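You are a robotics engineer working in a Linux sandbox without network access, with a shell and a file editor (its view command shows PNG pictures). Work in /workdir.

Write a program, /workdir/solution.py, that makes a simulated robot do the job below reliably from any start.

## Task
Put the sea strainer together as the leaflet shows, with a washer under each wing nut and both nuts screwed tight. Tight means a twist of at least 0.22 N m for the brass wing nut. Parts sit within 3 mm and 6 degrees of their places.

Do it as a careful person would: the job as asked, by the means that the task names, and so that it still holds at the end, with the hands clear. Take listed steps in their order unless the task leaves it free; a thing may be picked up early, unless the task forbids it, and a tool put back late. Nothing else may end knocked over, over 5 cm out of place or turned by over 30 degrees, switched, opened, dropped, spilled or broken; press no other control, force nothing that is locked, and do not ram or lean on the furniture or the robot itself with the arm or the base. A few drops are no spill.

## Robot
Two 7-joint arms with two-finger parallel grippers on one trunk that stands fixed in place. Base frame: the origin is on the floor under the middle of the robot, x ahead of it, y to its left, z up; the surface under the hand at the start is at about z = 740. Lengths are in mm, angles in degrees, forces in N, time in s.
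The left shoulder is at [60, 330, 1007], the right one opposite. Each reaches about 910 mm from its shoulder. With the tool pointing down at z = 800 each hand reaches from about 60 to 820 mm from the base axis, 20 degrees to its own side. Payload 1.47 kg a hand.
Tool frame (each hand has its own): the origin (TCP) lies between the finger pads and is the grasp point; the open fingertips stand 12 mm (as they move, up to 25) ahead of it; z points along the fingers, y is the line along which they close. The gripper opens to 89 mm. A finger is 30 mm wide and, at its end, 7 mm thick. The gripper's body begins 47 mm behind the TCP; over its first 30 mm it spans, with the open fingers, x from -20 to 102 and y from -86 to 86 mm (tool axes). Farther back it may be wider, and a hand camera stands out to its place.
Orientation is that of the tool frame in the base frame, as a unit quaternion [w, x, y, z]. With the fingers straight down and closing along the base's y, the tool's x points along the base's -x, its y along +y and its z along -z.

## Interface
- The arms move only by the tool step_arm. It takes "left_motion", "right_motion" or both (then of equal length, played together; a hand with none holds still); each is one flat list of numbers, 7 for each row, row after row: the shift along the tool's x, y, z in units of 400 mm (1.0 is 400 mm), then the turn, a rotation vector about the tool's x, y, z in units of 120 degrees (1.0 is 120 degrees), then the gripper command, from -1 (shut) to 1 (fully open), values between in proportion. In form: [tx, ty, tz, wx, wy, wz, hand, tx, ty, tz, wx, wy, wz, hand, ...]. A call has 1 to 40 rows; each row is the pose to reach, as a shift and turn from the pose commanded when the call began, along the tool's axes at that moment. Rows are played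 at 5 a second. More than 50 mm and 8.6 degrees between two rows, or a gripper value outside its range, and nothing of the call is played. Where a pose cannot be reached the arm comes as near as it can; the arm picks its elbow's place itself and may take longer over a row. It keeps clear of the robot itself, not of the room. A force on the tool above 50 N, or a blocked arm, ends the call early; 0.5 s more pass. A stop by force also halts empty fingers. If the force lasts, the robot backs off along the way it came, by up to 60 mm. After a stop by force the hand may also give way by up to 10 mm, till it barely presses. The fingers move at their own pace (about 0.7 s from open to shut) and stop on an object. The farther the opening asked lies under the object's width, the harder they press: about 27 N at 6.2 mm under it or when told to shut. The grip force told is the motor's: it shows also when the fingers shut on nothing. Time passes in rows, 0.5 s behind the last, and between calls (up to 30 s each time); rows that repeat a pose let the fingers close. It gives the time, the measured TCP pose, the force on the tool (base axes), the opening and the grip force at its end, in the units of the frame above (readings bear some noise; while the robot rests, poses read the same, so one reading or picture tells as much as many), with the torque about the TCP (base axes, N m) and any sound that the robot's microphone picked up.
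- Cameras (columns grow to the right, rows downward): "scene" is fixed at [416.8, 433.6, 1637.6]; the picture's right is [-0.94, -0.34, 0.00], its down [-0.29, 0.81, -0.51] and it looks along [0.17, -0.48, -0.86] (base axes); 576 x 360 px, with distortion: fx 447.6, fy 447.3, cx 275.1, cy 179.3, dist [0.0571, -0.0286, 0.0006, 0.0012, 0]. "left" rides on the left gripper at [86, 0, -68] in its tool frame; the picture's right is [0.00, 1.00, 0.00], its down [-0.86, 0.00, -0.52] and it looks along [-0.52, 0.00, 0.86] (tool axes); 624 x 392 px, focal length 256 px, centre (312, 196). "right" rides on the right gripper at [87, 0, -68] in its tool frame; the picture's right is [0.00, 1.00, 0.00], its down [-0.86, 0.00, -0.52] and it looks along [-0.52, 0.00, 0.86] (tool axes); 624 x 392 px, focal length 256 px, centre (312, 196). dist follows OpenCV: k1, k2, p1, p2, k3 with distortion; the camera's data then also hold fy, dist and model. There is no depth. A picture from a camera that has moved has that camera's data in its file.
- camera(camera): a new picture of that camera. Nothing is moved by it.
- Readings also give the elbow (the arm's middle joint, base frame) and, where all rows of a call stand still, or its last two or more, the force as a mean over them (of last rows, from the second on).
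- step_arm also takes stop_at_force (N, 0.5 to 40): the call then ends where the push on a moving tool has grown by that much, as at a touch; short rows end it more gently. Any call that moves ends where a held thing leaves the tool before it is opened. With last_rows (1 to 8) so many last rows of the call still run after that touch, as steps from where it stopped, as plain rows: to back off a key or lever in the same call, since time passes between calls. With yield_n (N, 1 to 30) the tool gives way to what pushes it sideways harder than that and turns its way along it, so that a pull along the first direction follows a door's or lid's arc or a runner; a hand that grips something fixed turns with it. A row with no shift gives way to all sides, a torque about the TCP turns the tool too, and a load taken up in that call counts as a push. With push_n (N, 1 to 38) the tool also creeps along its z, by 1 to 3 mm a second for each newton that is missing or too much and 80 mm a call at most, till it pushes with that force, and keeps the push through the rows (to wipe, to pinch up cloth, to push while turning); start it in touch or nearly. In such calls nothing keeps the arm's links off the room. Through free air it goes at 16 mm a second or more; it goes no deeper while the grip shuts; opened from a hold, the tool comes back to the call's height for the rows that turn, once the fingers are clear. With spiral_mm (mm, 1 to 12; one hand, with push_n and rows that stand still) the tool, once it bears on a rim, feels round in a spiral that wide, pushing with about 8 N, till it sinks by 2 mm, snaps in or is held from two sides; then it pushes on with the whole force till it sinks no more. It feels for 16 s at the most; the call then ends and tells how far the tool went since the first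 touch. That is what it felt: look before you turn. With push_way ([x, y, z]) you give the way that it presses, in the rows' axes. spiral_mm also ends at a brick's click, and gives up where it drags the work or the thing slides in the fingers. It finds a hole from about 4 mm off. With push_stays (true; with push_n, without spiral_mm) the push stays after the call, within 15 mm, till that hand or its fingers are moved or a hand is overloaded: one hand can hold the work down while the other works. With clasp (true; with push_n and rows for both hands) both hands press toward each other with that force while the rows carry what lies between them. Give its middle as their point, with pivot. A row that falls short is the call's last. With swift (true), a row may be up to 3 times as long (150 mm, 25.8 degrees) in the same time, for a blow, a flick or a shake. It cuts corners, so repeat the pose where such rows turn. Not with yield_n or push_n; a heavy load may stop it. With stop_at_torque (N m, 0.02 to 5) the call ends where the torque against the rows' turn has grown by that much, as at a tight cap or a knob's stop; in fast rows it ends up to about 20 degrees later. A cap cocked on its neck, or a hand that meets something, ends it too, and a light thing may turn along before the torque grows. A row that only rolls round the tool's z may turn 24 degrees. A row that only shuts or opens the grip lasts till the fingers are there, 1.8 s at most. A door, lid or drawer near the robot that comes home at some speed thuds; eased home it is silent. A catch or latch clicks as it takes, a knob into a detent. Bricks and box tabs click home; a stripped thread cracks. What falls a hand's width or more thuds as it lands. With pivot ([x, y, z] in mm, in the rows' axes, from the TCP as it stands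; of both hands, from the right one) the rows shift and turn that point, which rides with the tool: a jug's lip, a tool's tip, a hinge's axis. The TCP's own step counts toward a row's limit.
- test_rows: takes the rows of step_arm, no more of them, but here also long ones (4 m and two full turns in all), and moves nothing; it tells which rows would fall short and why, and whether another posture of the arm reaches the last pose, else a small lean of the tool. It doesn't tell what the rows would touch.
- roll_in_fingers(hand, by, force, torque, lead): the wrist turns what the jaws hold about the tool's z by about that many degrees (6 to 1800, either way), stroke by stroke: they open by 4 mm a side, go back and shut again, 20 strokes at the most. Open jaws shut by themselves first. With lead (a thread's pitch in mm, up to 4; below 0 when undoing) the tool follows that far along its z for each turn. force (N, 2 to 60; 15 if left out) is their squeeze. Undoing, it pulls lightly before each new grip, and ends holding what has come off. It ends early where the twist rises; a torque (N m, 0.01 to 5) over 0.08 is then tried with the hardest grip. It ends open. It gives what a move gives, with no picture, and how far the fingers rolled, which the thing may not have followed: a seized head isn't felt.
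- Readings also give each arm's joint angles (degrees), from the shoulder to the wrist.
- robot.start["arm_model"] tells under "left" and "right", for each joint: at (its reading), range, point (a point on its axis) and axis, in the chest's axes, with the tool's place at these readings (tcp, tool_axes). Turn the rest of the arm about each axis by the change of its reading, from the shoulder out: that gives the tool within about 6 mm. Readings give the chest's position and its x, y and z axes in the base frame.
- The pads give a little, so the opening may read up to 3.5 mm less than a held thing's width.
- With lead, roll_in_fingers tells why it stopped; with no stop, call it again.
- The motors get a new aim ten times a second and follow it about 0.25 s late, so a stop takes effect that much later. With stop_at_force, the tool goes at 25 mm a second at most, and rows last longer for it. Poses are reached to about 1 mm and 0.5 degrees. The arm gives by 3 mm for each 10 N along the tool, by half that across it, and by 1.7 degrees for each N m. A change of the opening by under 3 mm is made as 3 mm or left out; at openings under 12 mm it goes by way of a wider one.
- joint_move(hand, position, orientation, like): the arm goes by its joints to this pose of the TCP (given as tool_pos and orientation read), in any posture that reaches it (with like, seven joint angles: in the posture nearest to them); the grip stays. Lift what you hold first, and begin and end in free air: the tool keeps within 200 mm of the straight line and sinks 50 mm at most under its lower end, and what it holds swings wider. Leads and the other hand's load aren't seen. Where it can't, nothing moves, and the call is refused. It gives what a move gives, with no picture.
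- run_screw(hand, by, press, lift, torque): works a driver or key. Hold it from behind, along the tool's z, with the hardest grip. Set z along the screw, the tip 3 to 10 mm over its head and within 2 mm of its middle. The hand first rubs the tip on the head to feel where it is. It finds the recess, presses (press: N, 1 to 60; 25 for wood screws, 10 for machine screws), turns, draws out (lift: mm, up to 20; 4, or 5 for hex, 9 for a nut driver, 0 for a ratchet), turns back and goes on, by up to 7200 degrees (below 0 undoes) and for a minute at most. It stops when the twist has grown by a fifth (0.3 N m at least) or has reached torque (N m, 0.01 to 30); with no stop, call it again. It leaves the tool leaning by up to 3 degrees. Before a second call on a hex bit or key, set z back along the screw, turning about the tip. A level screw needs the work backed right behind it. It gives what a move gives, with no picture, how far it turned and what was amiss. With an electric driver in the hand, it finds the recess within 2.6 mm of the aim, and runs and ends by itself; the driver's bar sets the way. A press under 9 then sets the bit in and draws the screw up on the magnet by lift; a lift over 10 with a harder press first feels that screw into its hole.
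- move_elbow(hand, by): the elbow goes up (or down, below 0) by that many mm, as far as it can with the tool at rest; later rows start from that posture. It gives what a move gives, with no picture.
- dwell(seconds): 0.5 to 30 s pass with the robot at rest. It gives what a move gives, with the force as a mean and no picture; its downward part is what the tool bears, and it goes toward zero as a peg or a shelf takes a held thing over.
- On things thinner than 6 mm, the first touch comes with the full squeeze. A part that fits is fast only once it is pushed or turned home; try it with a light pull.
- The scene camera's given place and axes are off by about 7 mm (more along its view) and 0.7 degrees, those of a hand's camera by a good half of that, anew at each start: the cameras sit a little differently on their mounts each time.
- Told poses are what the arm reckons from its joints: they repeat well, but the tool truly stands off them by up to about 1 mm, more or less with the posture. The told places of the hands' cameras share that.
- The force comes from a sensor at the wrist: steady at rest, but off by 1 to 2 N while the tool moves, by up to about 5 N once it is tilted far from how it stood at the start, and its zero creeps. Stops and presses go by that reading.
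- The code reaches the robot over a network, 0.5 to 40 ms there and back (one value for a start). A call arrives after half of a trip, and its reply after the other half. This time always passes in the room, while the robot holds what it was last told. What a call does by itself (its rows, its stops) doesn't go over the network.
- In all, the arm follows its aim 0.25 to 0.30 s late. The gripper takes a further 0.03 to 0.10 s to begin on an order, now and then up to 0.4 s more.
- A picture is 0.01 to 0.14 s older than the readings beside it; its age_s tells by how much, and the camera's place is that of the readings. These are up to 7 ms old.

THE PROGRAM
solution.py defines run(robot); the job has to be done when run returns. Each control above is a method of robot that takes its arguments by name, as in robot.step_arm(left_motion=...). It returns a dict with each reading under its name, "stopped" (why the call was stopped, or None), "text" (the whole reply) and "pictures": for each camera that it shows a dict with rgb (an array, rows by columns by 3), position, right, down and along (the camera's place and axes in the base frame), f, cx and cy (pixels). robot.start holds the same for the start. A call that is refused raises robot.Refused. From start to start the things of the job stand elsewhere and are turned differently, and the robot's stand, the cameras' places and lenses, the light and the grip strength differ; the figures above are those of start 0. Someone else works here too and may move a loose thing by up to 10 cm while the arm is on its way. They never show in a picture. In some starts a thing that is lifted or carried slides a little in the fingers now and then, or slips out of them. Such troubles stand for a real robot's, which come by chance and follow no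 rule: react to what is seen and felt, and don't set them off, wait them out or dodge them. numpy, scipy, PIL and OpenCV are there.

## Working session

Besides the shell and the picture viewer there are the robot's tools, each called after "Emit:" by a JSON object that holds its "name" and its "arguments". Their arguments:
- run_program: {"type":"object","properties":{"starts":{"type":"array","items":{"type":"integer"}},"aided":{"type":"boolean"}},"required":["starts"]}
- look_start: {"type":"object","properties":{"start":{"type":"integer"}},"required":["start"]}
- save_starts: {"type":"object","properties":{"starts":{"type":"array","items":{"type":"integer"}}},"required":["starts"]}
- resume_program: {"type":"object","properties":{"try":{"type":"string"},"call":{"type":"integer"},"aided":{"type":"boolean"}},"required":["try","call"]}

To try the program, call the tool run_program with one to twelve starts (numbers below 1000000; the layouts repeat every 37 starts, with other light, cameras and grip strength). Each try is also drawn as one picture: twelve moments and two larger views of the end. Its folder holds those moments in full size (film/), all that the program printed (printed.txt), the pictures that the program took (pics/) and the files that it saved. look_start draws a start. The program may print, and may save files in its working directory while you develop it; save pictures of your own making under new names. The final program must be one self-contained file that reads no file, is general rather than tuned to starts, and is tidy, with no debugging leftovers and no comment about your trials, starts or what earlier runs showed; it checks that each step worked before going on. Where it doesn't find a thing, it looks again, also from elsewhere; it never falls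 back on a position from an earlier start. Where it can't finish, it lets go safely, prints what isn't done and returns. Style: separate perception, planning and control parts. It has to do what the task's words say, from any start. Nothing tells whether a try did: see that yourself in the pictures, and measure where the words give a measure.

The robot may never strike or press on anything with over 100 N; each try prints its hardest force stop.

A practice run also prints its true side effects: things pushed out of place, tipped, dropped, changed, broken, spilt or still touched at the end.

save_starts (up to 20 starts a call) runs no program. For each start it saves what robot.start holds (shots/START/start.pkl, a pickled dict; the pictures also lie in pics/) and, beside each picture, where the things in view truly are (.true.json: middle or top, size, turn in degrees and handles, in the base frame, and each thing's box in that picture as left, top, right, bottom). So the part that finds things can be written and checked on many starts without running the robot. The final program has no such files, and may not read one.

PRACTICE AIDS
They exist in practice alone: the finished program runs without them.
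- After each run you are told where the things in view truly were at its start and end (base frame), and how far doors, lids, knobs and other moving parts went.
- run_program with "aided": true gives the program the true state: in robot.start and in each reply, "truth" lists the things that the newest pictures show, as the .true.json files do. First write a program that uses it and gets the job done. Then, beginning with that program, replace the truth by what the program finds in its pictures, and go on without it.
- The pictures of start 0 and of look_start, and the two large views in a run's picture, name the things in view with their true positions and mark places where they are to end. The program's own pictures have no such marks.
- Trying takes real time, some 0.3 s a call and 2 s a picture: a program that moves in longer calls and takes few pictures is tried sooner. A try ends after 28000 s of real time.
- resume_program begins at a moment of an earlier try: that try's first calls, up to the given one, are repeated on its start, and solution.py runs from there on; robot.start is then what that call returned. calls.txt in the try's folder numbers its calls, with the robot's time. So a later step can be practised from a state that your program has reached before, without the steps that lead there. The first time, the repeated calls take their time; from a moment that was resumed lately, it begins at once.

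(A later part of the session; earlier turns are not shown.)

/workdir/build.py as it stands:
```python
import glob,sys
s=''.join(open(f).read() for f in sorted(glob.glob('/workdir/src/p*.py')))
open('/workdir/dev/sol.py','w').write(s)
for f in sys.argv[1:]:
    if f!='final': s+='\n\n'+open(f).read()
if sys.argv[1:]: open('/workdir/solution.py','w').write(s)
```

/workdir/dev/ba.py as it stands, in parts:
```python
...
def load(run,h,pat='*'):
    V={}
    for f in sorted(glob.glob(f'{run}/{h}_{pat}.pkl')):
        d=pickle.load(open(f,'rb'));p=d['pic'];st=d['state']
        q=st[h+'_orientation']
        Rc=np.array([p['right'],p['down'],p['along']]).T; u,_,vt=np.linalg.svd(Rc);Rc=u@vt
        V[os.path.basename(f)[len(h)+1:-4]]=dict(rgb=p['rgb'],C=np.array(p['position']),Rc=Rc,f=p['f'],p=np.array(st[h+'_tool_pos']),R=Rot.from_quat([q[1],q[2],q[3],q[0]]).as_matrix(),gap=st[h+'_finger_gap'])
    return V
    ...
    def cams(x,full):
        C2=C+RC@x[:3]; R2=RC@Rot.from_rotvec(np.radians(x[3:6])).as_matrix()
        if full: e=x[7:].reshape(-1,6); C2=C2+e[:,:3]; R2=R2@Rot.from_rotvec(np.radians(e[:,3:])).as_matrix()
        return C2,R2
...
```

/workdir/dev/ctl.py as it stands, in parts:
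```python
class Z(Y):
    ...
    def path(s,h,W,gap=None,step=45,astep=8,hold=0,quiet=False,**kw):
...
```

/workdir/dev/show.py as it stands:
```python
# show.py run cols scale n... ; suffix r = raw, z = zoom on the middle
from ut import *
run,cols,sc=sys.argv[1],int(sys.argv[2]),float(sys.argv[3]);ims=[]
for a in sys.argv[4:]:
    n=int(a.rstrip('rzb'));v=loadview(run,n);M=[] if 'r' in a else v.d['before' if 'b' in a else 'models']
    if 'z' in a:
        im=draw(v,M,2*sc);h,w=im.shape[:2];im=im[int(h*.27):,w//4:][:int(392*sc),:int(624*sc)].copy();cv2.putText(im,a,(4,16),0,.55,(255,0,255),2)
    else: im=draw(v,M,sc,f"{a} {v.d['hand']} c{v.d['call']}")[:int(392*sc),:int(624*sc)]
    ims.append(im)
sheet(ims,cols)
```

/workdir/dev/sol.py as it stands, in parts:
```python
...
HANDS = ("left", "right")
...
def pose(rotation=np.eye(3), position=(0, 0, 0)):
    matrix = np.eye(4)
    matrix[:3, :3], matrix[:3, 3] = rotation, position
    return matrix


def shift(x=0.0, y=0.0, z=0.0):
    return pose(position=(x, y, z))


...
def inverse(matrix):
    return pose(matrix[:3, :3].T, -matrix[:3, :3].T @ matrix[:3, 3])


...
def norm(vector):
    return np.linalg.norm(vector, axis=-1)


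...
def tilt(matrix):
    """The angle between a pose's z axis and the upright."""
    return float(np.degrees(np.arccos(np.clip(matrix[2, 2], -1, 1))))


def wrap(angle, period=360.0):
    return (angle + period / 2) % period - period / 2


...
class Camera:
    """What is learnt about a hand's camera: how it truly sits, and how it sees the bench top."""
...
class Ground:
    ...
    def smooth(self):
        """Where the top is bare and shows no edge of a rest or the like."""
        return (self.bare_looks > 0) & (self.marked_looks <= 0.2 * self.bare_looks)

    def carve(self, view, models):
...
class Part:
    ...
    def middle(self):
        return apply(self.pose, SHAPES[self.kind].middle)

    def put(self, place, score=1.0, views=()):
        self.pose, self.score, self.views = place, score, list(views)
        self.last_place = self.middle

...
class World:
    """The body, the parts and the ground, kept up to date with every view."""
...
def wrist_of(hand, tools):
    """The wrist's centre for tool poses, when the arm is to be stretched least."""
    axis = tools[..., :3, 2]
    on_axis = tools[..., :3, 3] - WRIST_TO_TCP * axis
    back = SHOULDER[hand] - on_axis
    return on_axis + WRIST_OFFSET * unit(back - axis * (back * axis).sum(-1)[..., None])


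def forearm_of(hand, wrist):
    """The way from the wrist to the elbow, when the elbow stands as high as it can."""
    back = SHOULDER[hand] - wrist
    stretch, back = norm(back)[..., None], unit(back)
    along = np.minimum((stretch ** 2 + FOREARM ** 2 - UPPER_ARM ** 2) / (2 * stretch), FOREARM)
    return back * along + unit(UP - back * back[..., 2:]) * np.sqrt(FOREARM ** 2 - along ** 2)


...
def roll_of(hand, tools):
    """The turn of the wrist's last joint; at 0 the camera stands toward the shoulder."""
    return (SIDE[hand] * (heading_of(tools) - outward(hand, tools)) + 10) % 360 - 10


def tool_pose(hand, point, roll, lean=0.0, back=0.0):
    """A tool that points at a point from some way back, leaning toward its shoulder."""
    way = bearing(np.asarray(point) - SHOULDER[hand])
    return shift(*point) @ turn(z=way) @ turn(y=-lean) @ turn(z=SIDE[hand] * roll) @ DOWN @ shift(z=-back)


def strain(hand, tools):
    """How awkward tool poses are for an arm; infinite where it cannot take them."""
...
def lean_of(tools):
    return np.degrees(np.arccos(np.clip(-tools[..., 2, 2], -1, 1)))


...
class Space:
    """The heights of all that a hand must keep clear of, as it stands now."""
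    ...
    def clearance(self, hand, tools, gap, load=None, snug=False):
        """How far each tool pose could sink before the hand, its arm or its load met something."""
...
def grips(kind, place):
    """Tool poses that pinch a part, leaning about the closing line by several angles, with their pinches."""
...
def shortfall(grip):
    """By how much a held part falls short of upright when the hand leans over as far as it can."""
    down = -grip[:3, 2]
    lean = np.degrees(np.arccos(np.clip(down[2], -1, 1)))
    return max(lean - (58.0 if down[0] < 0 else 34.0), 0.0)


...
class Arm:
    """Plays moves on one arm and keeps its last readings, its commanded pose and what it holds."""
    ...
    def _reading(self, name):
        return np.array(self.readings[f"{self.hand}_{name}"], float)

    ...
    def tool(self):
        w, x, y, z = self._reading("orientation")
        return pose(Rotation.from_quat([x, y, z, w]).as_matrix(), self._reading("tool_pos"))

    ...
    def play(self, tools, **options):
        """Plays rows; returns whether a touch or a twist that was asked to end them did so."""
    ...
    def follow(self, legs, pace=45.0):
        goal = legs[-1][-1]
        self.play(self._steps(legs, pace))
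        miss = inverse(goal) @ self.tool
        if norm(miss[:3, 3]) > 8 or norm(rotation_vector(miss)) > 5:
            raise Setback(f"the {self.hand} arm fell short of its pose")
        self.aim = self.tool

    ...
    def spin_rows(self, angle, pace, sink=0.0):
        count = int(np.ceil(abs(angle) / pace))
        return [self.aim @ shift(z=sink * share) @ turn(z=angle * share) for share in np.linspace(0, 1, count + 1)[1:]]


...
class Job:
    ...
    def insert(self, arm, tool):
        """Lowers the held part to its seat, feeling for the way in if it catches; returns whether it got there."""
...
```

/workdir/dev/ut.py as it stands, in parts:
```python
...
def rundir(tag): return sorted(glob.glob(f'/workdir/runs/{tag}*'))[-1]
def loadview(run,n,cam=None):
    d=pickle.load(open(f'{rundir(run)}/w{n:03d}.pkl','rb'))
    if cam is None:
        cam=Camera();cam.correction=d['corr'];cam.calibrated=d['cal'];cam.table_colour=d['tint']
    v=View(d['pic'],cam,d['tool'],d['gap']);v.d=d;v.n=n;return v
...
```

```bash
cd /workdir; sed -n 496,508p runs/023_start8/calls.txt; cat > dev/x1.py <<'E'
def run(robot):
    arm=Arm(robot,'right',Camera());arm.gap_aim=13.0
    print(arm.tool[:3,3],arm.gap,arm.twist,arm.roll)
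    r0=arm.roll
    for i in range(60):
        try: arm.play(arm.spin_rows(3.0,1.5))
        except Setback as e: print(e)
        t=arm.readings['text']
        print('%.1f'%(arm.roll-r0),arm.twist,arm.gap,arm.squeeze,arm.force,[l for l in t.split('\n') if 'heard' in l])
        if arm.twist>1.3: break
E
python build.py dev/x1.py
python - <<'E'
import sys;sys.path.insert(0,'/workdir/dev')
from ut import *
for run in ['023_start32','023_start8']:
  last={}
  for l in open(rundir(run)+'/joints.txt'):
    c,h,p,q,j,e=eval(l)
    if c>330: break
    T=pose(Rotation.from_quat([*q[1:],q[0]]).as_matrix(),p)
    if h in last and norm(np.array(j[:6])-last[h])<12: continue
    last[h]=np.array(j[:6])
    w=wrist_of(h,T);el=w+forearm_of(h,w)
    print(c,h[0],np.array(p).round(0),'ln%.0f'%lean_of(T),np.array(j).round(0),'roll-J7 %.0f'%wrap(roll_of(h,T)-j[6]),'elb',np.array(e).round(0),(np.array(e)-el).round(0))
E
```

```text
496 704.4 s test_rows
497 705.1 s step_arm
498 707.7 s step_arm
499 707.7 s camera
500 709.2 s step_arm
501 710.9 s step_arm
502 711.9 s step_arm
503 712.7 s step_arm
504 714.0 s step_arm
505 714.0 s test_rows
506 715.4 s step_arm
507 715.4 s camera
508 715.5 s test_rows
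2 r [ 300. -431. 1070.] ln0 [ 20. -51. -26. 135. -20.  92. -95.] roll-J7 155 elb [-116. -420. 1229.] [ -27. -153.  -28.]
4 l [ 572.   10. 1063.] ln0 [  50.   31.  -29.   63.   14.   90. -143.] roll-J7 -173 elb [ 200.  201. 1236.] [-16. -31.  -5.]
7 l [500.   7. 991.] ln0 [ 74.  18. -44.  95.  13.  72. -60.] roll-J7 -171 elb [ 131.  217. 1273.] [-27. -41.  -6.]
10 l [ 565.   90. 1025.] ln0 [ 72.  26. -60.  87.  23.  80.  14.] roll-J7 -165 elb [ 150.  198. 1258.] [-28. -76. -17.]
13 l [570.   8. 943.] ln0 [ 76.  46. -67.  82.  42.  79.  91.] roll-J7 -157 elb [ 159.  123. 1197.] [ -53. -111.  -47.]
16 l [ 299.  430. 1071.] ln0 [ 118.   49. -156.  135.   18.   92.   78.] roll-J7 -158 elb [ -13.  152. 1234.] [  78. -114.  -22.]
18 r [ 536.  -14. 1059.] ln10 [  50.   11.  -19.   92.    4.   68. -138.] roll-J7 -178 elb [ 139. -261. 1286.] [-7. 12. -0.]
21 r [ 615.   -9. 1001.] ln10 [ 51.  28. -29.  80.  16.  66. -67.] roll-J7 -171 elb [ 191. -208. 1244.] [-19.  36.  -6.]
24 r [ 543.   68. 1028.] ln10 [ 73.  28. -44.  80.  20.  70.  30.] roll-J7 -168 elb [ 145. -178. 1248.] [-36.  50. -11.]
27 r [570.   9. 943.] ln0 [ 70.  41. -54.  80.  33.  76.  97.] roll-J7 -162 elb [ 172. -143. 1209.] [-45.  83. -28.]
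30 r [365.  84. 928.] ln0 [ 94.  14. -43. 111.  11.  59.  30.] roll-J7 -172 elb [  89. -221. 1283.] [-32.  26.  -3.]
35 r [366.  83. 858.] ln1 [ 93.  20. -42. 117.  17.  48.  26.] roll-J7 -168 elb [  88. -192. 1269.] [-47.  36.  -7.]
41 r [570.  11. 960.] ln2 [ 55.  34. -30.  75.  15.  77. -64.] roll-J7 -171 elb [ 196. -180. 1225.] [-25.  39.  -7.]
44 r [570.  10. 870.] ln0 [ 56.  37. -29.  87.  19.  62. -67.] roll-J7 -169 elb [ 200. -169. 1215.] [-30.  48.  -9.]
51 r [570.  11. 852.] ln0 [ 71.  47. -52.  86.  39.  66.  58.] roll-J7 -158 elb [ 176. -121. 1184.] [-58.  93. -35.]
54 r [ 301. -432. 1069.] ln1 [ 124.   47. -159.  135.   15.   90.   61.] roll-J7 -162 elb [ -25. -170. 1243.] [ 62.  96. -15.]
56 l [605. 327. 853.] ln5 [ 134.  -28. -130.  112.  -26.   47.   77.] roll-J7 162 elb [ 206.  423. 1249.] [  0.  91. -18.]
61 l [605. 326. 784.] ln6 [ 138.  -36. -136.  114.  -34.   39.   83.] roll-J7 157 elb [ 235.  437. 1223.] [ -2. 104. -23.]
65 l [590. 311. 857.] ln6 [ 126.  -30. -120.  116.  -32.   48.   53.] roll-J7 158 elb [ 195.  439. 1249.] [  5. 111. -26.]
68 l [589. 310. 804.] ln5 [ 132.  -35. -127.  116.  -37.   43.   56.] roll-J7 155 elb [ 220.  446. 1229.] [  1. 118. -30.]
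74 l [610. 346. 858.] ln6 [ 135.  -27. -133.  111.  -22.   47.  103.] roll-J7 164 elb [ 204.  420. 1252.] [ -3.  82. -14.]
79 l [610. 346. 785.] ln6 [ 140.  -34. -140.  113.  -30.   38.  107.] roll-J7 160 elb [ 234.  432. 1226.] [ -6.  92. -18.]
85 l [607. -10. 893.] ln1 [ 176.  -56. -116.   72.  -50.   80.  116.] roll-J7 156 elb [ 318.  303. 1153.] [ 70.  91. -52.]
95 l [578.   6. 887.] ln0 [164. -65. -98.  82. -64.  86. -30.] roll-J7 148 elb [ 333.  352. 1124.] [ 105.  127. -105.]
99 l [647. 148. 879.] ln0 [150. -69. -95.  82. -68.  88. -70.] roll-J7 147 elb [ 323.  424. 1108.] [  69.  154. -117.]
104 l [648. 150. 800.] ln1 [ 148.  -74. -100.   86.  -73.   80.  -68.] roll-J7 145 elb [ 329.  435. 1077.] [  55.  169. -127.]
110 l [570.  11. 907.] ln1 [162. -66. -93.  85. -66.  90. -69.] roll-J7 146 elb [ 332.  364. 1123.] [ 116.  132. -118.]
120 l [ 301.  430. 1071.] ln0 [ 70. -79. -37. 130. -42. 118. -42.] roll-J7 119 elb [  -7.  604. 1103.] [  80.  337. -155.]
122 r [ 689. -194.  861.] ln4 [ 160.  -50. -132.   77.  -34.   68.   96.] roll-J7 162 elb [ 306. -379. 1168.] [ 22. -91. -31.]
127 r [ 690. -188.  776.] ln4 [ 162.  -56. -136.   80.  -38.   59.   98.] roll-J7 160 elb [ 323. -380. 1138.] [ 19. -98. -33.]
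133 r [570.  10. 887.] ln1 [ 175.  -46. -124.   84.  -39.   72.  145.] roll-J7 158 elb [ 295. -308. 1188.] [ 68. -89. -39.]
143 r [ 584. -196.  856.] ln4 [ 133.  -49. -104.  109.  -56.   65.   50.] roll-J7 145 elb [ 253. -462. 1191.] [  55. -169.  -77.]
148 r [ 585. -199.  782.] ln3 [ 137.  -54. -113.  110.  -63.   59.   53.] roll-J7 141 elb [ 276. -463. 1162.] [  43. -178.  -83.]
155 r [433. -66. 784.] ln2 [ 154.  -36. -116.  127.  -48.   48.  150.] roll-J7 147 elb [ 251. -372. 1232.] [  85. -120.  -42.]
160 r [433. -68. 847.] ln0 [ 141.  -30. -102.  127.  -38.   52.  143.] roll-J7 152 elb [ 215. -388. 1255.] [  82. -110.  -36.]
163 r [432. -66. 794.] ln0 [ 150.  -35. -113.  128.  -46.   48.  143.] roll-J7 147 elb [ 245. -381. 1234.] [  85. -122.  -44.]
171 r [432. -65. 847.] ln1 [ 142.  -36. -100.  126.  -45.   58.  113.] roll-J7 148 elb [ 233. -400. 1239.] [  99. -124.  -51.]
174 r [445. -62. 800.] ln1 [ 149.  -40. -110.  125.  -51.   52.  116.] roll-J7 145 elb [ 259. -392. 1219.] [  95. -136.  -57.]
182 r [446. -62. 848.] ln2 [143. -41. -99. 123. -50.  61.  85.] roll-J7 145 elb [ 249. -410. 1222.] [ 108. -138.  -66.]
185 r [440. -64. 793.] ln2 [ 148.  -43. -108.  126.  -57.   54.   90.] roll-J7 141 elb [ 266. -402. 1209.] [ 104. -147.  -67.]
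193 r [442. -63. 847.] ln3 [140. -51. -93. 124. -60.  68.  17.] roll-J7 139 elb [ 270. -439. 1188.] [ 135. -165. -102.]
198 r [442. -70. 772.] ln2 [ 142.  -56. -104.  126.  -69.   59.   19.] roll-J7 135 elb [ 290. -442. 1160.] [ 116. -189. -111.]
204 r [ 584. -144.  854.] ln2 [ 144.  -50. -108.  101.  -50.   68.   50.] roll-J7 149 elb [ 280. -430. 1181.] [  63. -154.  -73.]
209 r [ 583. -144.  780.] ln2 [ 147.  -56. -115.  103.  -56.   61.   53.] roll-J7 146 elb [ 300. -430. 1152.] [  55. -164.  -79.]
216 r [457. -15. 798.] ln1 [152. -66. -98. 114. -72.  74. -67.] roll-J7 137 elb [ 324. -411. 1118.] [ 144. -177. -144.]
255 r [441.   4. 846.] ln1 [ 156.  -49. -102.  113.  -53.   66.   31.] roll-J7 145 elb [ 290. -378. 1190.] [ 130. -135.  -83.]
258 r [434.  -5. 793.] ln1 [ 156.  -52. -107.  119.  -60.   59.   35.] roll-J7 141 elb [ 298. -383. 1177.] [ 126. -149.  -88.]
266 r [433.  -6. 847.] ln1 [152. -52. -98. 117. -58.  68.   4.] roll-J7 142 elb [ 291. -396. 1183.] [ 141. -144.  -97.]
271 r [428.   0. 773.] ln3 [ 155.  -56. -107.  120.  -66.   58.    8.] roll-J7 137 elb [ 311. -390. 1155.] [ 133. -163. -105.]
277 r [429.   1. 848.] ln3 [150. -56. -95. 118. -61.  68. -23.] roll-J7 140 elb [ 298. -408. 1168.] [ 152. -153. -114.]
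282 r [435.  -1. 772.] ln1 [ 156.  -60. -106.  117.  -67.   63.  -22.] roll-J7 138 elb [ 319. -391. 1140.] [ 135. -168. -116.]
288 r [435.  -1. 845.] ln1 [151. -65. -92. 115. -66.  77. -97.] roll-J7 137 elb [ 318. -412. 1131.] [ 164. -163. -147.]
293 r [442.   2. 772.] ln0 [ 156.  -68. -101.  114.  -74.   71.  -95.] roll-J7 136 elb [ 332. -397. 1107.] [ 145. -178. -145.]
299 r [ 299. -429. 1069.] ln0 [ 63. -75. -37. 131. -40. 114. -64.] roll-J7 124 elb [ -34. -588. 1123.] [  58. -321. -132.]
301 l [432. -63. 846.] ln3 [168. -62. -98. 102. -63.  80. -66.] roll-J7 143 elb [ 327.  333. 1139.] [ 156.  124. -117.]
306 l [433. -62. 772.] ln1 [ 168.  -67. -105.  106.  -70.   71.  -63.] roll-J7 140 elb [ 339.  340. 1109.] [ 147.  148. -127.]
312 l [434. -62. 847.] ln1 [166. -62. -98. 104. -63.  77. -66.] roll-J7 142 elb [ 327.  345. 1139.] [ 157.  129. -120.]
317 l [435. -64. 772.] ln2 [ 167.  -67. -105.  106.  -70.   69.  -64.] roll-J7 139 elb [ 339.  344. 1109.] [ 147.  150. -127.]
323 l [444.  -1. 846.] ln3 [152. -62. -94. 113. -62.  74. -70.] roll-J7 140 elb [ 313.  407. 1143.] [ 152.  160. -132.]
326 l [447. -78. 790.] ln1 [ 171.  -66. -105.   99.  -66.   73.  -66.] roll-J7 143 elb [ 338.  321. 1114.] [ 142.  134. -116.]
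2 r [ 300. -430. 1070.] ln0 [ 34. -56. -32. 134. -26.  97. -86.] roll-J7 146 elb [-107. -475. 1206.] [ -18. -208.  -51.]
4 l [ 534.  -68. 1059.] ln10 [  18.   23.   29.   78.  -12.   73. -128.] roll-J7 173 elb [ 200.  258. 1259.] [23. 25. -4.]
7 l [496. -88. 992.] ln0 [ 31.  27.  18.  78.  -8.  76. -46.] roll-J7 175 elb [ 205.  225. 1244.] [18. 17. -3.]
10 l [ 573.  -14. 1022.] ln0 [32. 30.  2. 67. -1. 83. 30.] roll-J7 179 elb [ 221.  225. 1234.] [ 2.  3. -0.]
13 l [560. -73. 941.] ln10 [ 46.  27.  -8.  87.   5.  56. 112.] roll-J7 -177 elb [ 192.  206. 1243.] [ -8. -11.  -1.]
16 l [ 303.  432. 1070.] ln0 [ 20. -49. -26. 134. -20.  92. 124.] roll-J7 156 elb [-113.  416. 1234.] [-27. 147. -25.]
18 r [ 573.  -85. 1062.] ln0 [  59.   25.  -46.   76.   17.   86. -146.] roll-J7 -169 elb [ 172. -216. 1258.] [-19.  52.  -9.]
21 r [646. -97. 992.] ln0 [ 53.  44. -54.  66.  34.  86. -75.] roll-J7 -163 elb [ 229. -177. 1198.] [-20.  77. -26.]
24 r [ 589.   -8. 1024.] ln0 [ 68.  47. -69.  64.  43.  93.  20.] roll-J7 -159 elb [ 191. -138. 1193.] [-34.  91. -40.]
27 r [575. -86. 943.] ln0 [ 81.  53. -83.  91.  53.  84.  84.] roll-J7 -149 elb [ 150. -104. 1179.] [-46. 162. -85.]
30 r [ 723.   63. 1009.] ln32 [ 42.  56. -46.  45.  65.  74. -55.] roll-J7 -164 elb [ 279. -180. 1142.] [-14.  47. -18.]
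34 r [ 730.   69. 1002.] ln34 [ 36.  60. -41.  36.  66.  76. -66.] roll-J7 -167 elb [ 302. -197. 1118.] [ -8.  28. -13.]
36 r [728.  70. 858.] ln35 [ 43.  64. -39.  55.  73.  62. -80.] roll-J7 -153 elb [ 288. -164. 1101.] [-25.  57. -19.]
42 r [571. -92. 964.] ln35 [  62.   20.  -55.  107.   57.   68. -108.] roll-J7 -152 elb [ 159. -237. 1272.] [-17.  73.  -9.]
45 r [569. -92. 873.] ln36 [  57.   29.  -50.  111.   68.   64. -119.] roll-J7 -141 elb [ 187. -208. 1247.] [-24.  94. -15.]
52 r [571. -90. 852.] ln0 [ 80.  53. -73. 100.  54.  70.  48.] roll-J7 -147 elb [ 152.  -98. 1170.] [-63. 159. -80.]
55 r [ 301. -432. 1069.] ln0 [ 104.   54. -149.  134.   25.   96.   48.] roll-J7 -149 elb [  35. -119. 1216.] [121. 148. -43.]
57 l [611. 187. 859.] ln8 [ 43.  31. -31.  98.  10.  58.  25.] roll-J7 -172 elb [ 217.  220. 1235.] [-16. -54.  -8.]
62 l [610. 188. 786.] ln6 [ 40.  37. -27. 101.  14.  48.  23.] roll-J7 -171 elb [ 238.  211. 1213.] [-18. -59.  -9.]
68 l [572. -50. 893.] ln1 [ 51.  38. -20.  78.  12.  66.  28.] roll-J7 -173 elb [ 212.  170. 1207.] [-21. -29.  -3.]
82 l [571. -91. 889.] ln0 [ 34.  43.   9.  68.  -7.  69. -97.] roll-J7 177 elb [ 254.  190. 1184.] [10. 11. -2.]
85 l [ 301.  430. 1071.] ln0 [  5. -45. -17. 135. -12.  89. -85.] roll-J7 165 elb [-112.  360. 1248.] [-24.  91. -10.]
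87 r [ 562. -206.  941.] ln10 [ 129.  -17. -108.  115.  -29.   56.  -20.] roll-J7 162 elb [ 163. -376. 1283.] [ 25. -71. -10.]
88 r [718. -71. 865.] ln16 [ 176.  -61. -123.   64.  -65.   75. -100.] roll-J7 156 elb [ 333. -306. 1123.] [ 48. -86. -44.]
99 r [574. -92. 906.] ln16 [ 149.  -40. -106.  106.  -60.   68.  -87.] roll-J7 146 elb [ 258. -389. 1221.] [  85. -127.  -53.]
109 r [ 710. -238.  864.] ln33 [ 134.  -66. -110.   84.  -32.   56.  -47.] roll-J7 160 elb [ 286. -493. 1111.] [  -2. -147.  -87.]
115 r [ 710. -236.  770.] ln33 [ 137.  -72. -117.   85.  -35.   48.  -49.] roll-J7 163 elb [ 300. -492. 1074.] [ -14. -149.  -87.]
120 r [571. -92. 892.] ln35 [128. -60. -99. 112. -35.  46. -52.] roll-J7 153 elb [ 260. -501. 1147.] [  54. -198. -118.]
130 r [ 587. -297.  856.] ln2 [ 133.  -28. -125.  114.  -29.   51.   23.] roll-J7 160 elb [ 204. -420. 1252.] [  8. -98. -20.]
133 r [ 585. -298.  803.] ln2 [ 137.  -34. -130.  115.  -36.   46.   28.] roll-J7 155 elb [ 227. -430. 1232.] [   6. -110.  -25.]
141 r [570. -23. 888.] ln2 [ 162.  -48. -113.   91.  -45.   70.  -34.] roll-J7 153 elb [ 296. -354. 1187.] [  80. -115.  -57.]
152 r [ 584. -241.  856.] ln4 [ 140.  -29. -124.  113.  -34.   52.   34.] roll-J7 157 elb [ 217. -405. 1248.] [  22. -101.  -23.]
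157 r [ 583. -239.  781.] ln3 [ 146.  -37. -132.  114.  -42.   45.   39.] roll-J7 152 elb [ 251. -414. 1219.] [  20. -116.  -29.]
163 r [ 571. -158.  888.] ln2 [ 138.  -42. -106.  106.  -43.   66.  -43.] roll-J7 151 elb [ 248. -431. 1215.] [  58. -143.  -57.]
174 r [ 498. -290.  862.] ln35 [ 147.  -42. -128.   93.  -26.   97.   14.] roll-J7 160 elb [ 267. -413. 1205.] [  18. -107.  -31.]
180 r [ 497. -291.  768.] ln35 [ 150.  -50. -133.   96.  -32.   87.   17.] roll-J7 157 elb [ 293. -422. 1168.] [  13. -120.  -38.]
185 r [ 524. -405.  785.] ln55 [  76.  -79. -110.  132.  -37.   32.  -74.] roll-J7 160 elb [  37. -624. 1044.] [-176. -190. -196.]
190 r [ 533. -388.  867.] ln0 [ 114.  -18. -118.  124.  -20.   50.   38.] roll-J7 165 elb [ 147. -414. 1279.] [ -8. -72. -10.]
193 r [ 534. -388.  813.] ln3 [ 120.  -28. -125.  122.  -29.   48.   43.] roll-J7 159 elb [ 179. -449. 1253.] [ -12. -101.  -21.]
196 r [ 533. -388.  766.] ln1 [ 125.  -32. -132.  124.  -36.   41.   48.] roll-J7 155 elb [ 198. -458. 1237.] [ -16. -108.  -24.]
201 r [571. -41. 902.] ln0 [ 159.  -52. -106.   90.  -50.   77.  -54.] roll-J7 151 elb [ 301. -369. 1178.] [  89. -125.  -70.]
211 r [570. -23. 874.] ln1 [ 175.  -37. -134.   93.  -30.   62.  129.] roll-J7 162 elb [ 269. -311. 1218.] [ 50. -77. -22.]
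214 r [570. -22. 902.] ln1 [ 170.  -39. -126.   90.  -34.   68.  131.] roll-J7 160 elb [ 273. -322. 1215.] [ 59. -85. -29.]
217 r [570. -21. 900.] ln0 [ 161.  -59. -101.   86.  -58.   83.  -14.] roll-J7 149 elb [ 319. -363. 1151.] [ 102. -129.  -90.]
225 r [570. -23. 886.] ln0 [ 170.  -41. -125.   90.  -36.   67.  150.] roll-J7 159 elb [ 280. -325. 1207.] [ 61. -90. -33.]
230 r [571. -23. 885.] ln0 [160. -62. -99.  88. -61.  82. -36.] roll-J7 147 elb [ 324. -370. 1138.] [ 105. -136. -102.]
232 r [570. -23. 884.] ln0 [ 170.  -42. -125.   90.  -36.   67.  150.] roll-J7 159 elb [ 281. -325. 1206.] [ 62. -91. -33.]
237 r [571. -23. 884.] ln0 [160. -62. -99.  88. -62.  83. -36.] roll-J7 147 elb [ 325. -372. 1136.] [ 106. -137. -104.]
239 r [570. -23. 884.] ln0 [ 170.  -42. -124.   90.  -37.   67.  150.] roll-J7 158 elb [ 282. -326. 1205.] [ 63. -92. -35.]
244 r [571. -23. 884.] ln0 [160. -62. -99.  88. -62.  83. -36.] roll-J7 147 elb [ 325. -372. 1136.] [ 106. -138. -104.]
246 r [570. -23. 883.] ln0 [ 170.  -42. -124.   91.  -37.   67.  150.] roll-J7 158 elb [ 282. -327. 1205.] [ 63. -93. -35.]
251 r [570. -22. 883.] ln0 [160. -62. -99.  88. -62.  83. -36.] roll-J7 147 elb [ 325. -371. 1136.] [ 106. -137. -103.]
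253 r [570. -22. 883.] ln0 [ 169.  -43. -124.   90.  -38.   68.  151.] roll-J7 158 elb [ 285. -328. 1202.] [ 65. -95. -37.]
258 r [572. -23. 883.] ln0 [160. -63. -99.  88. -62.  83. -36.] roll-J7 147 elb [ 326. -372. 1134.] [ 106. -138. -105.]
260 r [570. -22. 882.] ln0 [ 170.  -42. -124.   90.  -37.   67.  151.] roll-J7 158 elb [ 284. -327. 1203.] [ 64. -94. -36.]
265 r [571. -22. 882.] ln0 [160. -62. -99.  88. -62.  83. -36.] roll-J7 147 elb [ 325. -371. 1135.] [ 105. -137. -104.]
267 r [570. -23. 881.] ln0 [ 169.  -43. -123.   91.  -38.   68.  151.] roll-J7 157 elb [ 285. -330. 1202.] [ 66. -96. -37.]
273 r [ 299. -428. 1072.] ln0 [ 48. -64. -36. 133. -33. 104. 144.] roll-J7 136 elb [ -81. -534. 1172.] [  10. -266.  -84.]
275 l [ 444. -168.  861.] ln25 [  38.   46.   10.   68.   16.   76. -118.] roll-J7 -177 elb [ 250.  170. 1171.] [ 8.  9. -0.]
281 l [ 442. -168.  768.] ln25 [  39.   54.    9.   72.   17.   67. -122.] roll-J7 -173 elb [ 262.  156. 1139.] [ 9.  9. -1.]
286 l [391. -23. 828.] ln33 [ 51.  34. -17.  96.  28.  82.   8.] roll-J7 -166 elb [ 200.  180. 1223.] [-25. -32.  -2.]
292 l [ 300.  431. 1070.] ln0 [ 29. -54. -30. 134. -24.  95.  66.] roll-J7 150 elb [-111.  454. 1217.] [-23. 187. -41.]
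294 r [ 357. -117.  919.] ln0 [121. -64. -68. 137. -56.  85.  47.] roll-J7 134 elb [ 231. -524. 1155.] [ 198. -175. -148.]
295 r [377.  -8. 866.] ln0 [148. -67. -83. 123. -67.  83.   2.] roll-J7 134 elb [ 315. -429. 1125.] [ 201. -153. -170.]
300 r [380.  -7. 791.] ln2 [152. -70. -94. 124. -75.  78.   4.] roll-J7 133 elb [ 329. -416. 1102.] [ 182. -176. -175.]
306 r [ 570. -158.  894.] ln0 [137. -71. -84. 102. -71.  92. -61.] roll-J7 139 elb [ 296. -482. 1105.] [ 107. -196. -167.]
311 r [ 570. -158.  873.] ln1 [ 139.  -45. -107.  106.  -46.   67.  128.] roll-J7 150 elb [ 258. -434. 1204.] [  61. -149.  -63.]
317 r [ 570. -158.  900.] ln1 [136. -64. -88. 101. -64.  87. -20.] roll-J7 141 elb [ 287. -474. 1135.] [  98. -188. -137.]
325 r [ 571. -158.  886.] ln0 [ 140.  -42. -107.  105.  -45.   67.  143.] roll-J7 151 elb [ 251. -427. 1213.] [  60. -142.  -58.]
330 r [ 571. -159.  886.] ln0 [136. -68. -87. 103. -68.  87. -43.] roll-J7 140 elb [ 291. -481. 1118.] [ 100. -195. -152.]
```

Emit:
{"name": "resume_program", "arguments": {"try": "023_start8", "call": 501}}

```text
start 8: the program ran to its end; ended at 752 s after 39 calls; force stops 0; side effects: strainer nut is still touched; picture: runs/024_start8/film.png
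truly, at the start (base frame, mm): strainer basket middle [729.0, 70.0, 783.0], turned 76.0 degrees; lid seal middle [620.0, 151.0, 748.0], turned -83.0 degrees; clear lid middle [716.0, -70.0, 758.0], turned 114.0 degrees; lid yoke middle [705.0, -235.0, 750.0], turned -114.0 degrees; steel washer middle [584.0, -241.0, 749.0], turned -92.0 degrees; steel washer middle [585.0, -298.0, 749.0], turned -90.0 degrees; brass wing nut middle [438.0, -169.0, 749.0], turned 110.0 degrees; brass wing nut middle [489.0, -293.0, 749.0], turned 103.0 degrees
truly, at the end (base frame, mm): strainer basket middle [570.0, -91.0, 797.0], turned 90.0 degrees; lid seal middle [571.0, -90.0, 822.0], turned -120.0 degrees; clear lid middle [570.0, -89.0, 835.0], turned 117.0 degrees; lid yoke middle [571.0, -90.0, 835.0], turned -90.0 degrees; steel washer middle [571.0, -159.0, 839.0], turned -1.0 degrees; steel washer middle [570.0, -23.0, 840.0], turned 2.0 degrees; brass wing nut middle [570.0, -158.0, 852.0], turned 171.0 degrees; brass wing nut middle [570.0, -22.0, 852.0], turned -92.0 degrees; strainer leaflet middle [898.0, -169.0, 873.0], turned -88.0 degrees
[ 570.  -158.5  878. ] 9.6 0.08 125.05701562049438
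3.0 0.17 10.8 7.5 [-0.4  0.1  0. ] []
6.0 0.23 11.6 8.5 [-0.1  0.  -0.2] []
9.0 0.24 11.6 8.3 [-0.7  0.2  0.1] []
12.0 0.26 12.0 9.3 [-0.8  0.  -0.2] []
15.0 0.29 12.0 10.0 [-0.2 -0.2 -0.2] []
18.0 0.27 12.0 9.6 [-0.3 -0.4 -0.3] []
21.0 0.3 12.3 11.2 [-0.4  0.2 -0.1] []
24.0 0.38 12.3 10.9 [-0.4  0.  -0.3] []
27.0 -0.02 13.3 0.4 [-0.8  0.5  0.1] []
30.0 -0.03 12.3 0.0 [-1.  -0.5  0.6] []
33.0 -0.02 12.3 0.1 [-0.5  0.1 -0.1] []
36.0 -0.03 12.3 0.1 [-0.6  0.  -0.2] []
39.0 0.02 13.7 1.7 [-0.9  0.2 -0.2] []
42.0 -0.02 13.3 0.0 [-0.6 -0.3 -0.2] []
45.0 -0.02 13.3 0.1 [-0.8  0.1  0.1] []
48.0 -0.02 13.3 0.0 [-0.6 -0.1  0.2] []
51.0 0.0 13.7 0.6 [-0.8 -0.3 -0.7] []
54.0 0.46 14.8 15.9 [-0.9 -0.6  0.2] []
57.0 0.62 15.2 16.2 [-0.4 -0.7  0.7] []
60.0 0.6 15.6 17.5 [-0.1 -0.4  0.2] []
63.0 0.63 15.6 18.4 [ 1.2  0.4 -0.2] []
66.0 0.68 16.0 18.5 [1.4 0.7 0. ] []
69.0 0.7 16.8 19.3 [-0.9 -0.9  1.3] []
72.0 0.64 17.6 18.8 [-1.3 -1.   1.1] []
75.0 0.69 18.5 18.8 [ 0.   0.4 -0.2] []
78.0 0.71 19.2 19.2 [-1.3 -1.6  1.1] []
81.0 0.79 19.6 19.3 [ 0.1 -0.4 -0.2] []
84.0 0.84 19.6 20.7 [ 0.7  0.  -0.4] []
87.0 0.92 19.6 27.8 [ 1.1  0.  -0.6] []
90.0 0.98 19.6 28.1 [-0.6 -0.9 -0.2] []
93.0 0.98 19.2 27.8 [ 0.3  0.1 -0.2] []
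96.0 1.04 19.2 28.1 [ 0.2 -0.2 -0.1] []
99.0 1.16 19.6 27.4 [-1.2 -1.9  1.4] []
102.0 1.11 19.6 28.2 [ 0.  -1.3  0.8] []
105.0 1.18 20.0 28.0 [-0.7 -1.1  0.2] []
108.0 1.27 20.4 27.8 [-1.  -0.8 -0.1] []
111.0 1.3 20.8 27.8 [-1.3 -1.6  1.5] []
114.0 1.39 21.6 27.8 [ 0.6 -1.2  0.2] []
```

```bash
cd /workdir; cat > dev/x1.py <<'E'
def run(robot):
    np.set_printoptions(precision=1,suppress=True,linewidth=200)
    arms={h:Arm(robot,h,Camera()) for h in HANDS}
    def show(a,tag,r=None):
        if r: a.readings=r;a.aim=a.tool
        print(tag,a.hand,a.readings['clock'],a.tool[:3,3],a._reading('joint angles'),a._reading('elbow'),a.readings.get('stopped'),a.readings['text'].split('\n')[-1][:200])
    def jm(a,T,like):
        q=Rotation.from_matrix(T[:3,:3]).as_quat()
        try: show(a,'jm',robot.joint_move(hand=a.hand,position=[float(x) for x in T[:3,3]],orientation=[float(x) for x in (q[3],*q[:3])],like=like))
        except robot.Refused as e: print('refused',e)
    for a in arms.values(): show(a,'start')
    r=arms['right'];l=arms['left']
    show(r,'elbow',robot.move_elbow(hand='right',by=150))
    show(r,'elbow',robot.move_elbow(hand='right',by=150))
    spot=(300.0,430.0,1070.0)
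    jm(l,tool_pose('left',spot,180),[-22,-45,0,135,0,90,0])
    jm(l,tool_pose('left',(550,130,1070),100),[22,10,0,90,0,80,-80])
    jm(l,tool_pose('left',spot,180),[-22,-45,0,135,0,90,0])
    T=tool_pose('right',(300,-430,1070),roll_of('right',r.tool))
    r.follow([[shift(z=120)@r.aim],[T]]);show(r,'parked')
    T=tool_pose('right',(570,0,950),roll_of('right',r.tool))
    r.follow([[T]]);show(r,'back')
    show(r,'elbow',robot.move_elbow(hand='right',by=150))
E
python build.py dev/x1.py
```

```text
(no output)
```

Emit:
{"name": "resume_program", "arguments": {"try": "023_start32", "call": 27}}

```text
start 32: the program ran to its end; ended at 47 s after 8 calls; force stops 0; side effects: none; picture: runs/025_start32/film.png
truly, at the start (base frame, mm): strainer basket middle [366.0, 84.0, 783.0], turned 15.0 degrees; lid seal middle [571.0, 344.0, 747.0], turned -107.0 degrees; clear lid middle [647.0, 149.0, 758.0], turned -46.0 degrees; lid yoke middle [690.0, -190.0, 750.0], turned -67.0 degrees; steel washer middle [583.0, -143.0, 749.0], turned -94.0 degrees; steel washer middle [585.0, -198.0, 749.0], turned -90.0 degrees; brass wing nut middle [492.0, -135.0, 749.0], turned -48.0 degrees; brass wing nut middle [470.0, -268.0, 749.0], turned 170.0 degrees
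truly, at the end (base frame, mm): strainer basket middle [366.0, 84.0, 783.0], turned 15.0 degrees; lid seal middle [571.0, 344.0, 747.0], turned -107.0 degrees; clear lid middle [647.0, 149.0, 758.0], turned -46.0 degrees; lid yoke middle [690.0, -190.0, 750.0], turned -67.0 degrees; steel washer middle [583.0, -143.0, 749.0], turned -94.0 degrees; steel washer middle [585.0, -198.0, 749.0], turned -90.0 degrees; brass wing nut middle [492.0, -135.0, 749.0], turned -48.0 degrees; brass wing nut middle [470.0, -268.0, 749.0], turned 170.0 degrees; strainer leaflet middle [909.0, 50.0, 873.0], turned -86.0 degrees
start left 31.4 [ 298.9  429.7 1070.8] [ 118.3   49.4 -156.1  135.2   17.9   91.6   77.6] [ -11.9  150.9 1233.9] None chest axes: [[1.0, 0.0, 0.0], [0.0, 1.0, 0.0], [0.0, 0.0, 1.0]]
start right 31.4 [570.2   9.5 942.8] [ 70.4  40.6 -54.2  79.9  33.1  75.9  96.7] [ 172.  -143.1 1208.8] None chest axes: [[1.0, 0.0, 0.0], [0.0, 1.0, 0.0], [0.0, 0.0, 1.0]]
elbow right 32.7 [570.4   9.6 942.9] [ 51.5  31.2 -24.3  81.2  13.2  70.4 107.4] [ 197.2 -192.8 1232.9] None chest axes: [[1.0, 0.0, 0.0], [0.0, 1.0, 0.0], [0.0, 0.0, 1.0]]
elbow right 33.6 [570.5   9.6 942.9] [ 51.5  31.2 -24.4  81.1  13.3  70.5 107.3] [ 197.2 -192.8 1232.9] None chest axes: [[1.0, 0.0, 0.0], [0.0, 1.0, 0.0], [0.0, 0.0, 1.0]]
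jm left 38.1 [ 300.1  430.2 1070.2] [-24.6 -42.9   1.3 135.9   0.8  87.3  -1.2] [ -86.   261.9 1256.9] None chest axes: [[1.0, 0.0, 0.0], [0.0, 1.0, 0.0], [0.0, 0.0, 1.0]]
refused it found no way there; nothing moved
jm left 38.8 [ 300.1  430.3 1070.3] [-24.5 -42.9   1.3 135.9   0.8  87.3  -1.2] [ -86.   261.9 1256.9] None chest axes: [[1.0, 0.0, 0.0], [0.0, 1.0, 0.0], [0.0, 0.0, 1.0]]
parked right 42.5 [ 298.9 -430.3 1070.5] [ 28.1 -53.9 -29.8 134.5 -23.7  94.9 144.9] [-113.  -452.  1217.1] None chest axes: [[1.0, -0.0001, 0.0], [0.0001, 1.0, 0.0], [0.0, 0.0, 1.0]]
back right 45.5 [571.9  -0.1 949.4] [ 52.9  30.7 -27.1  81.5  14.   71.3 106.6] [ 193.  -193.2 1235. ] None chest axes: [[1.0, 0.0001, 0.0], [-0.0001, 1.0, 0.0], [0.0, 0.0, 1.0]]
elbow right 46.7 [570.9  -0.3 949.1] [ 34.3  28.1  -1.9  82.    0.8  70.1 114.3] [ 212.8 -228.  1241. ] None chest axes: [[1.0, 0.0, 0.0], [0.0, 1.0, 0.0], [0.0, 0.0, 1.0]]
```

```bash
cd /workdir; cat >> dev/ut.py <<'E'
def rebuild(run,n,first=0):
    w=World();cams={}
    last=loadview(run,n)
    for i in range(n,first-1,-1):
        d=pickle.load(open(f'{rundir(run)}/w{i:03d}.pkl','rb'))
        if d['hand'] not in cams:
            c=Camera();c.correction=d['corr'];c.calibrated=d['cal'];c.table_colour=d['tint'];cams[d['hand']]=c
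        v=loadview(run,i,cams[d['hand']])
        if i<10 or not d['load']: w.ground.carve(v,d['models'] if i>9 else loadview(run,10).d['before'])
    M=last.d['models'];w.body=M[0][1];free=list(w.parts)
    for k,P in M[1:]:
        p=next(p for p in free if p.kind==k);free.remove(p);p.put(P)
    return w
def mapim(w,sp=None):
    sp=sp or Space(w);h=sp.heights
    im=cv2.applyColorMap(np.clip(h/275*255,0,255).astype(np.uint8),cv2.COLORMAP_JET)
    sm=cv2.resize(w.ground.smooth.astype(np.uint8),None,fx=2,fy=2,interpolation=0)>0
    im[(h==0)&sm]=(200,200,200);low=cv2.resize(w.ground.height,None,fx=2,fy=2,interpolation=0);im[(h==0)&(low>0)]=(0,120,0)
    return cv2.resize(im[::-1,::-1],None,fx=2,fy=2,interpolation=0)
E
cd dev; grep -n "nut" ../runs/023_start2/printed.txt | head -14 | cut -c1-200; python - <<'E'
from ut import *
d=[pickle.load(open(f'{rundir("023_start2")}/w{i:03d}.pkl','rb'))['call'] for i in range(55,75)];print(list(zip(range(55,75),d)))
w=rebuild('023_start2',70)
cv2.imwrite('/workdir/v/m.png',mapim(w))
for p in w.parts: print(p.kind,p.pose is not None and (p.middle,tilt(p.pose),p.pose[:3,0],p.pose[:3,2]))
p=[p for p in w.parts if p.kind=='nut' and p.middle[2]<800][0]
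sp=Space(w,p)
for tool,pinch in grips('nut',p.pose):
    print(tool[:3,3],'ln%.0f'%lean_of(tool),[('%.0f'%strain(h,tool),'%.0f'%roll_of(h,tool),'%.1f'%sp.clearance(h,tool,pinch.opening),'%.1f'%sp.clearance(h,tool,pinch.width+9,snug=True)) for h in HANDS],'%.0f'%shortfall(inverse(tool)@p.pose))
E
```

```text
6:[28]    nut 0.87 [432.5  40.9 746.2] tl88 | err[-1.5 -1.1 -2.8] tl90 dyaw-0.1
7:[28]    nut 0.84 [ 399.2 -245.4  750.3] tl89 | err[2.2 0.6 1.3] tl90 dyaw1.1
67:[184] == install ('nut', 1) clock 232.6 real 187 cpu 29
70:Trying again: the fingers did not close on the nut.
71:[200]   lost nut v48 [435.   39.7 751. ]
95:[309] == install ('nut', -1) clock 401.9 real 288 cpu 34
96:[309]   study nut
97:[316]   study nut
98:[324]   study nut
99:[332]   study nut
100:[340]   study nut
101:[348]   study nut
102:[356]   study nut
103:[364]   study nut
[(55, 238), (56, 243), (57, 247), (58, 252), (59, 259), (60, 266), (61, 273), (62, 280), (63, 287), (64, 294), (65, 301), (66, 308), (67, 312), (68, 316), (69, 320), (70, 324), (71, 328), (72, 332), (73, 336), (74, 340)]
yoke (array([569.6, -40.3, 834.9]), 0.36104918956569154, array([1., 0., 0.]), array([-0.,  0.,  1.]))
lid (array([569.6, -40.3, 834.3]), 0.36104918956569154, array([1. , 0.3, 0. ]), array([-0.,  0.,  1.]))
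basket (array([569.8, -40.5, 796.6]), 0.36104918956972937, array([-1.,  0., -0.]), array([-0.,  0.,  1.]))
seal (array([569.6, -40.4, 821.7]), 0.36104918956569154, array([-0.3, -1. ,  0. ]), array([-0.,  0.,  1.]))
nut (array([469.3, -33.9, 747.2]), 119.56994497155918, array([-0.3,  1. ,  0. ]), array([ 0.8,  0.3, -0.5]))
nut (array([569.3,  27.7, 852.5]), 0.36104918956569154, array([1. , 0.1, 0. ]), array([-0.,  0.,  1.]))
washer (array([ 569.7, -108.3,  840. ]), 0.36104918956569154, array([-0.,  1., -0.]), array([-0.,  0.,  1.]))
washer (array([569.4,  27.7, 839.5]), 0.36104918956569154, array([-0.,  1., -0.]), array([-0.,  0.,  1.]))
[474.5 -32.3 764.3] ln0 [('0', '58', '-38.4', '-39.4'), ('5', '18', '-38.4', '-39.4')] 86
[473.4 -32.6 766.2] ln8 [('0', '56', '-38.4', '-39.4'), ('6', '17', '-38.4', '-39.4')] 78
[475.6 -31.9 766.2] ln8 [('0', '61', '-35.0', '-36.0'), ('5', '20', '-35.0', '-36.0')] 94
[472.4 -32.9 767.5] ln16 [('0', '53', '-32.9', '-32.9'), ('inf', '16', '-32.9', '-32.9')] 70
[476.5 -31.6 767.5] ln16 [('0', '65', '-33.5', '-34.4'), ('13', '21', '-33.5', '-34.4')] 102
[473.7 -32.5 768.4] ln25 [('1', '50', '-44.5', '-44.5'), ('inf', '15', '-44.5', '-44.5')] 61
[475.3 -32.  768.4] ln25 [('2', '68', '-31.0', '-31.9'), ('28', '23', '-31.0', '-31.9')] 111
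[476.9 -31.5 768.5] ln35 [('6', '47', '-59.4', '-59.4'), ('inf', '14', '-59.4', '-59.4')] 51
[472.  -33.  768.5] ln35 [('14', '73', '-28.4', '-29.2'), ('inf', '25', '-28.4', '-29.2')] 121
[474.5 -32.3 764.3] ln0 [('0', '238', '-38.4', '-39.4'), ('0', '198', '-38.4', '-39.4')] 62
[475.6 -31.9 766.2] ln8 [('0', '241', '-35.0', '-36.0'), ('0', '200', '-35.0', '-36.0')] 70
[473.4 -32.6 766.2] ln8 [('0', '236', '-58.6', '-48.3'), ('0', '197', '-58.6', '-48.3')] 54
[476.5 -31.6 767.5] ln16 [('0', '245', '-33.5', '-34.4'), ('7', '201', '-33.5', '-34.4')] 78
[472.4 -32.9 767.5] ln16 [('0', '233', '-73.6', '-59.8'), ('0', '196', '-73.6', '-59.8')] 46
[475.3 -32.  768.4] ln25 [('2', '248', '-31.0', '-31.9'), ('22', '203', '-31.0', '-31.9')] 87
[473.7 -32.5 768.4] ln25 [('0', '230', '-91.6', '-76.1'), ('1', '195', '-91.6', '-76.1')] 37
[472.  -33.  768.5] ln35 [('14', '253', '-28.4', '-29.2'), ('inf', '205', '-28.4', '-29.2')] 97
[476.9 -31.5 768.5] ln35 [('3', '227', '-112.7', '-95.3'), ('2', '194', '-112.7', '-95.3')] 27
```

View /workdir/v/m.png

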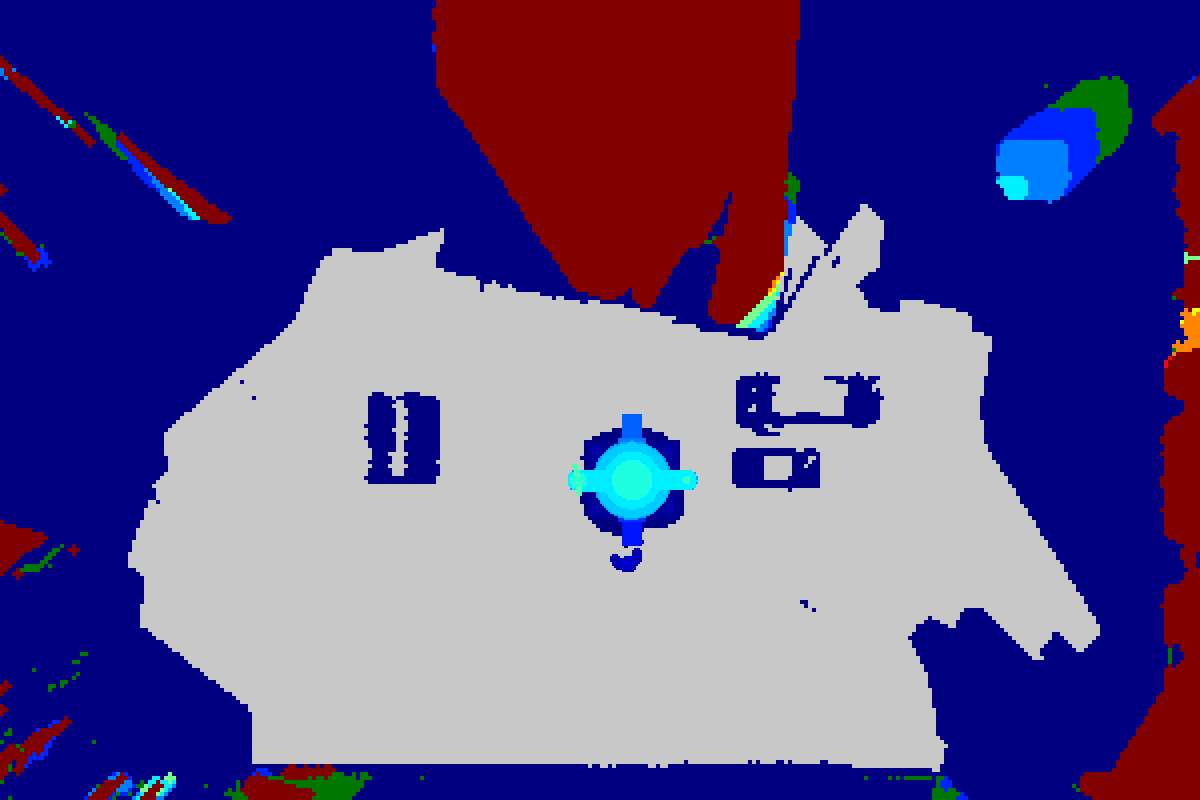

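```bash
cd /workdir/dev; sed -n 66,80p ../runs/023_start2/printed.txt | cut -c1-200; python show.py 023_start2 2 1.2 46 47 48 49
```

```text
[184]   on_seat v45 0.95/0.8 [ 0.1 -0.4 -0. ] [ 570.3 -109.1  840.3] tl2 | err[ 0.3 -1.1  0.3] tl0
[184] == install ('nut', 1) clock 232.6 real 187 cpu 29
[190] take v47 right [441.1  39.  768.9] hd174 ln0 DETOUR c112 sc0.72 [435.   39.7 751. ] tl85 | err[-2.   8.7  2. ] tl90 dyaw9.4
[193]   closed 0.0 22.4 z 769.0 F [ 0.1 -0.5  0.2]
Trying again: the fingers did not close on the nut.
[200]   lost nut v48 [435.   39.7 751. ]
[203] take v49 left [ 394.1 -248.5  767.9] hd31 ln16 DETOUR c122 sc0.73 [ 397.6 -246.4  749.2] tl89 | err[ 0.6 -0.4  0.2] tl90 dyaw-0.2
[206]   closed 39.3 27.8 z 768.1 F [ 0.2 -0.5 -0.4]
[208]   held v50 0.93/0.9 slid [-0.8 -1.   1.2] [ 0.2  0.3 -1. ] [ 399.2 -246.3  764.1] tl89 | err[ 1.2 -0.3 -0.9] tl90 dyaw-0.5
[211]   let_go [ 325.8 -215.2  766. ] hd40 ln58 gap 39.3 F [ 0.1 -0.3 -0.1]
[221] take v52 right [ 316.2 -225.4  767.7] hd132 ln3 seats c10 sc0.83 [ 315.7 -224.9  750.7] tl3 | err[ 0.7 -0.9 -0.3] tl0 dyaw0.9
[224]   closed 18.0 28.1 z 767.7 F [-0.3 -0.5  0.1]
[226]   held v53 0.99/0.8 slid [-0.2  0.3  0.1] [0.1 0.9 0.8] [ 315.  -224.9  767.2] tl2 | err[-0.   0.1 -0.8] tl0 dyaw0.1
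[230]   held v54 0.96/0.8 slid [-0.5 -0.7 -0.1] [ 0.2  0.5 -0.2] [569.3  27.2 876.8] tl0 | err[ 0.3 -0.8 -0.2] tl1 dyaw0.4
[233]   insert True [567.9  28.7 874.7] hd-44 ln2 off [1.  0.1 1.5] F [ 0.6 -0.4  0.3] gap 18.0
```

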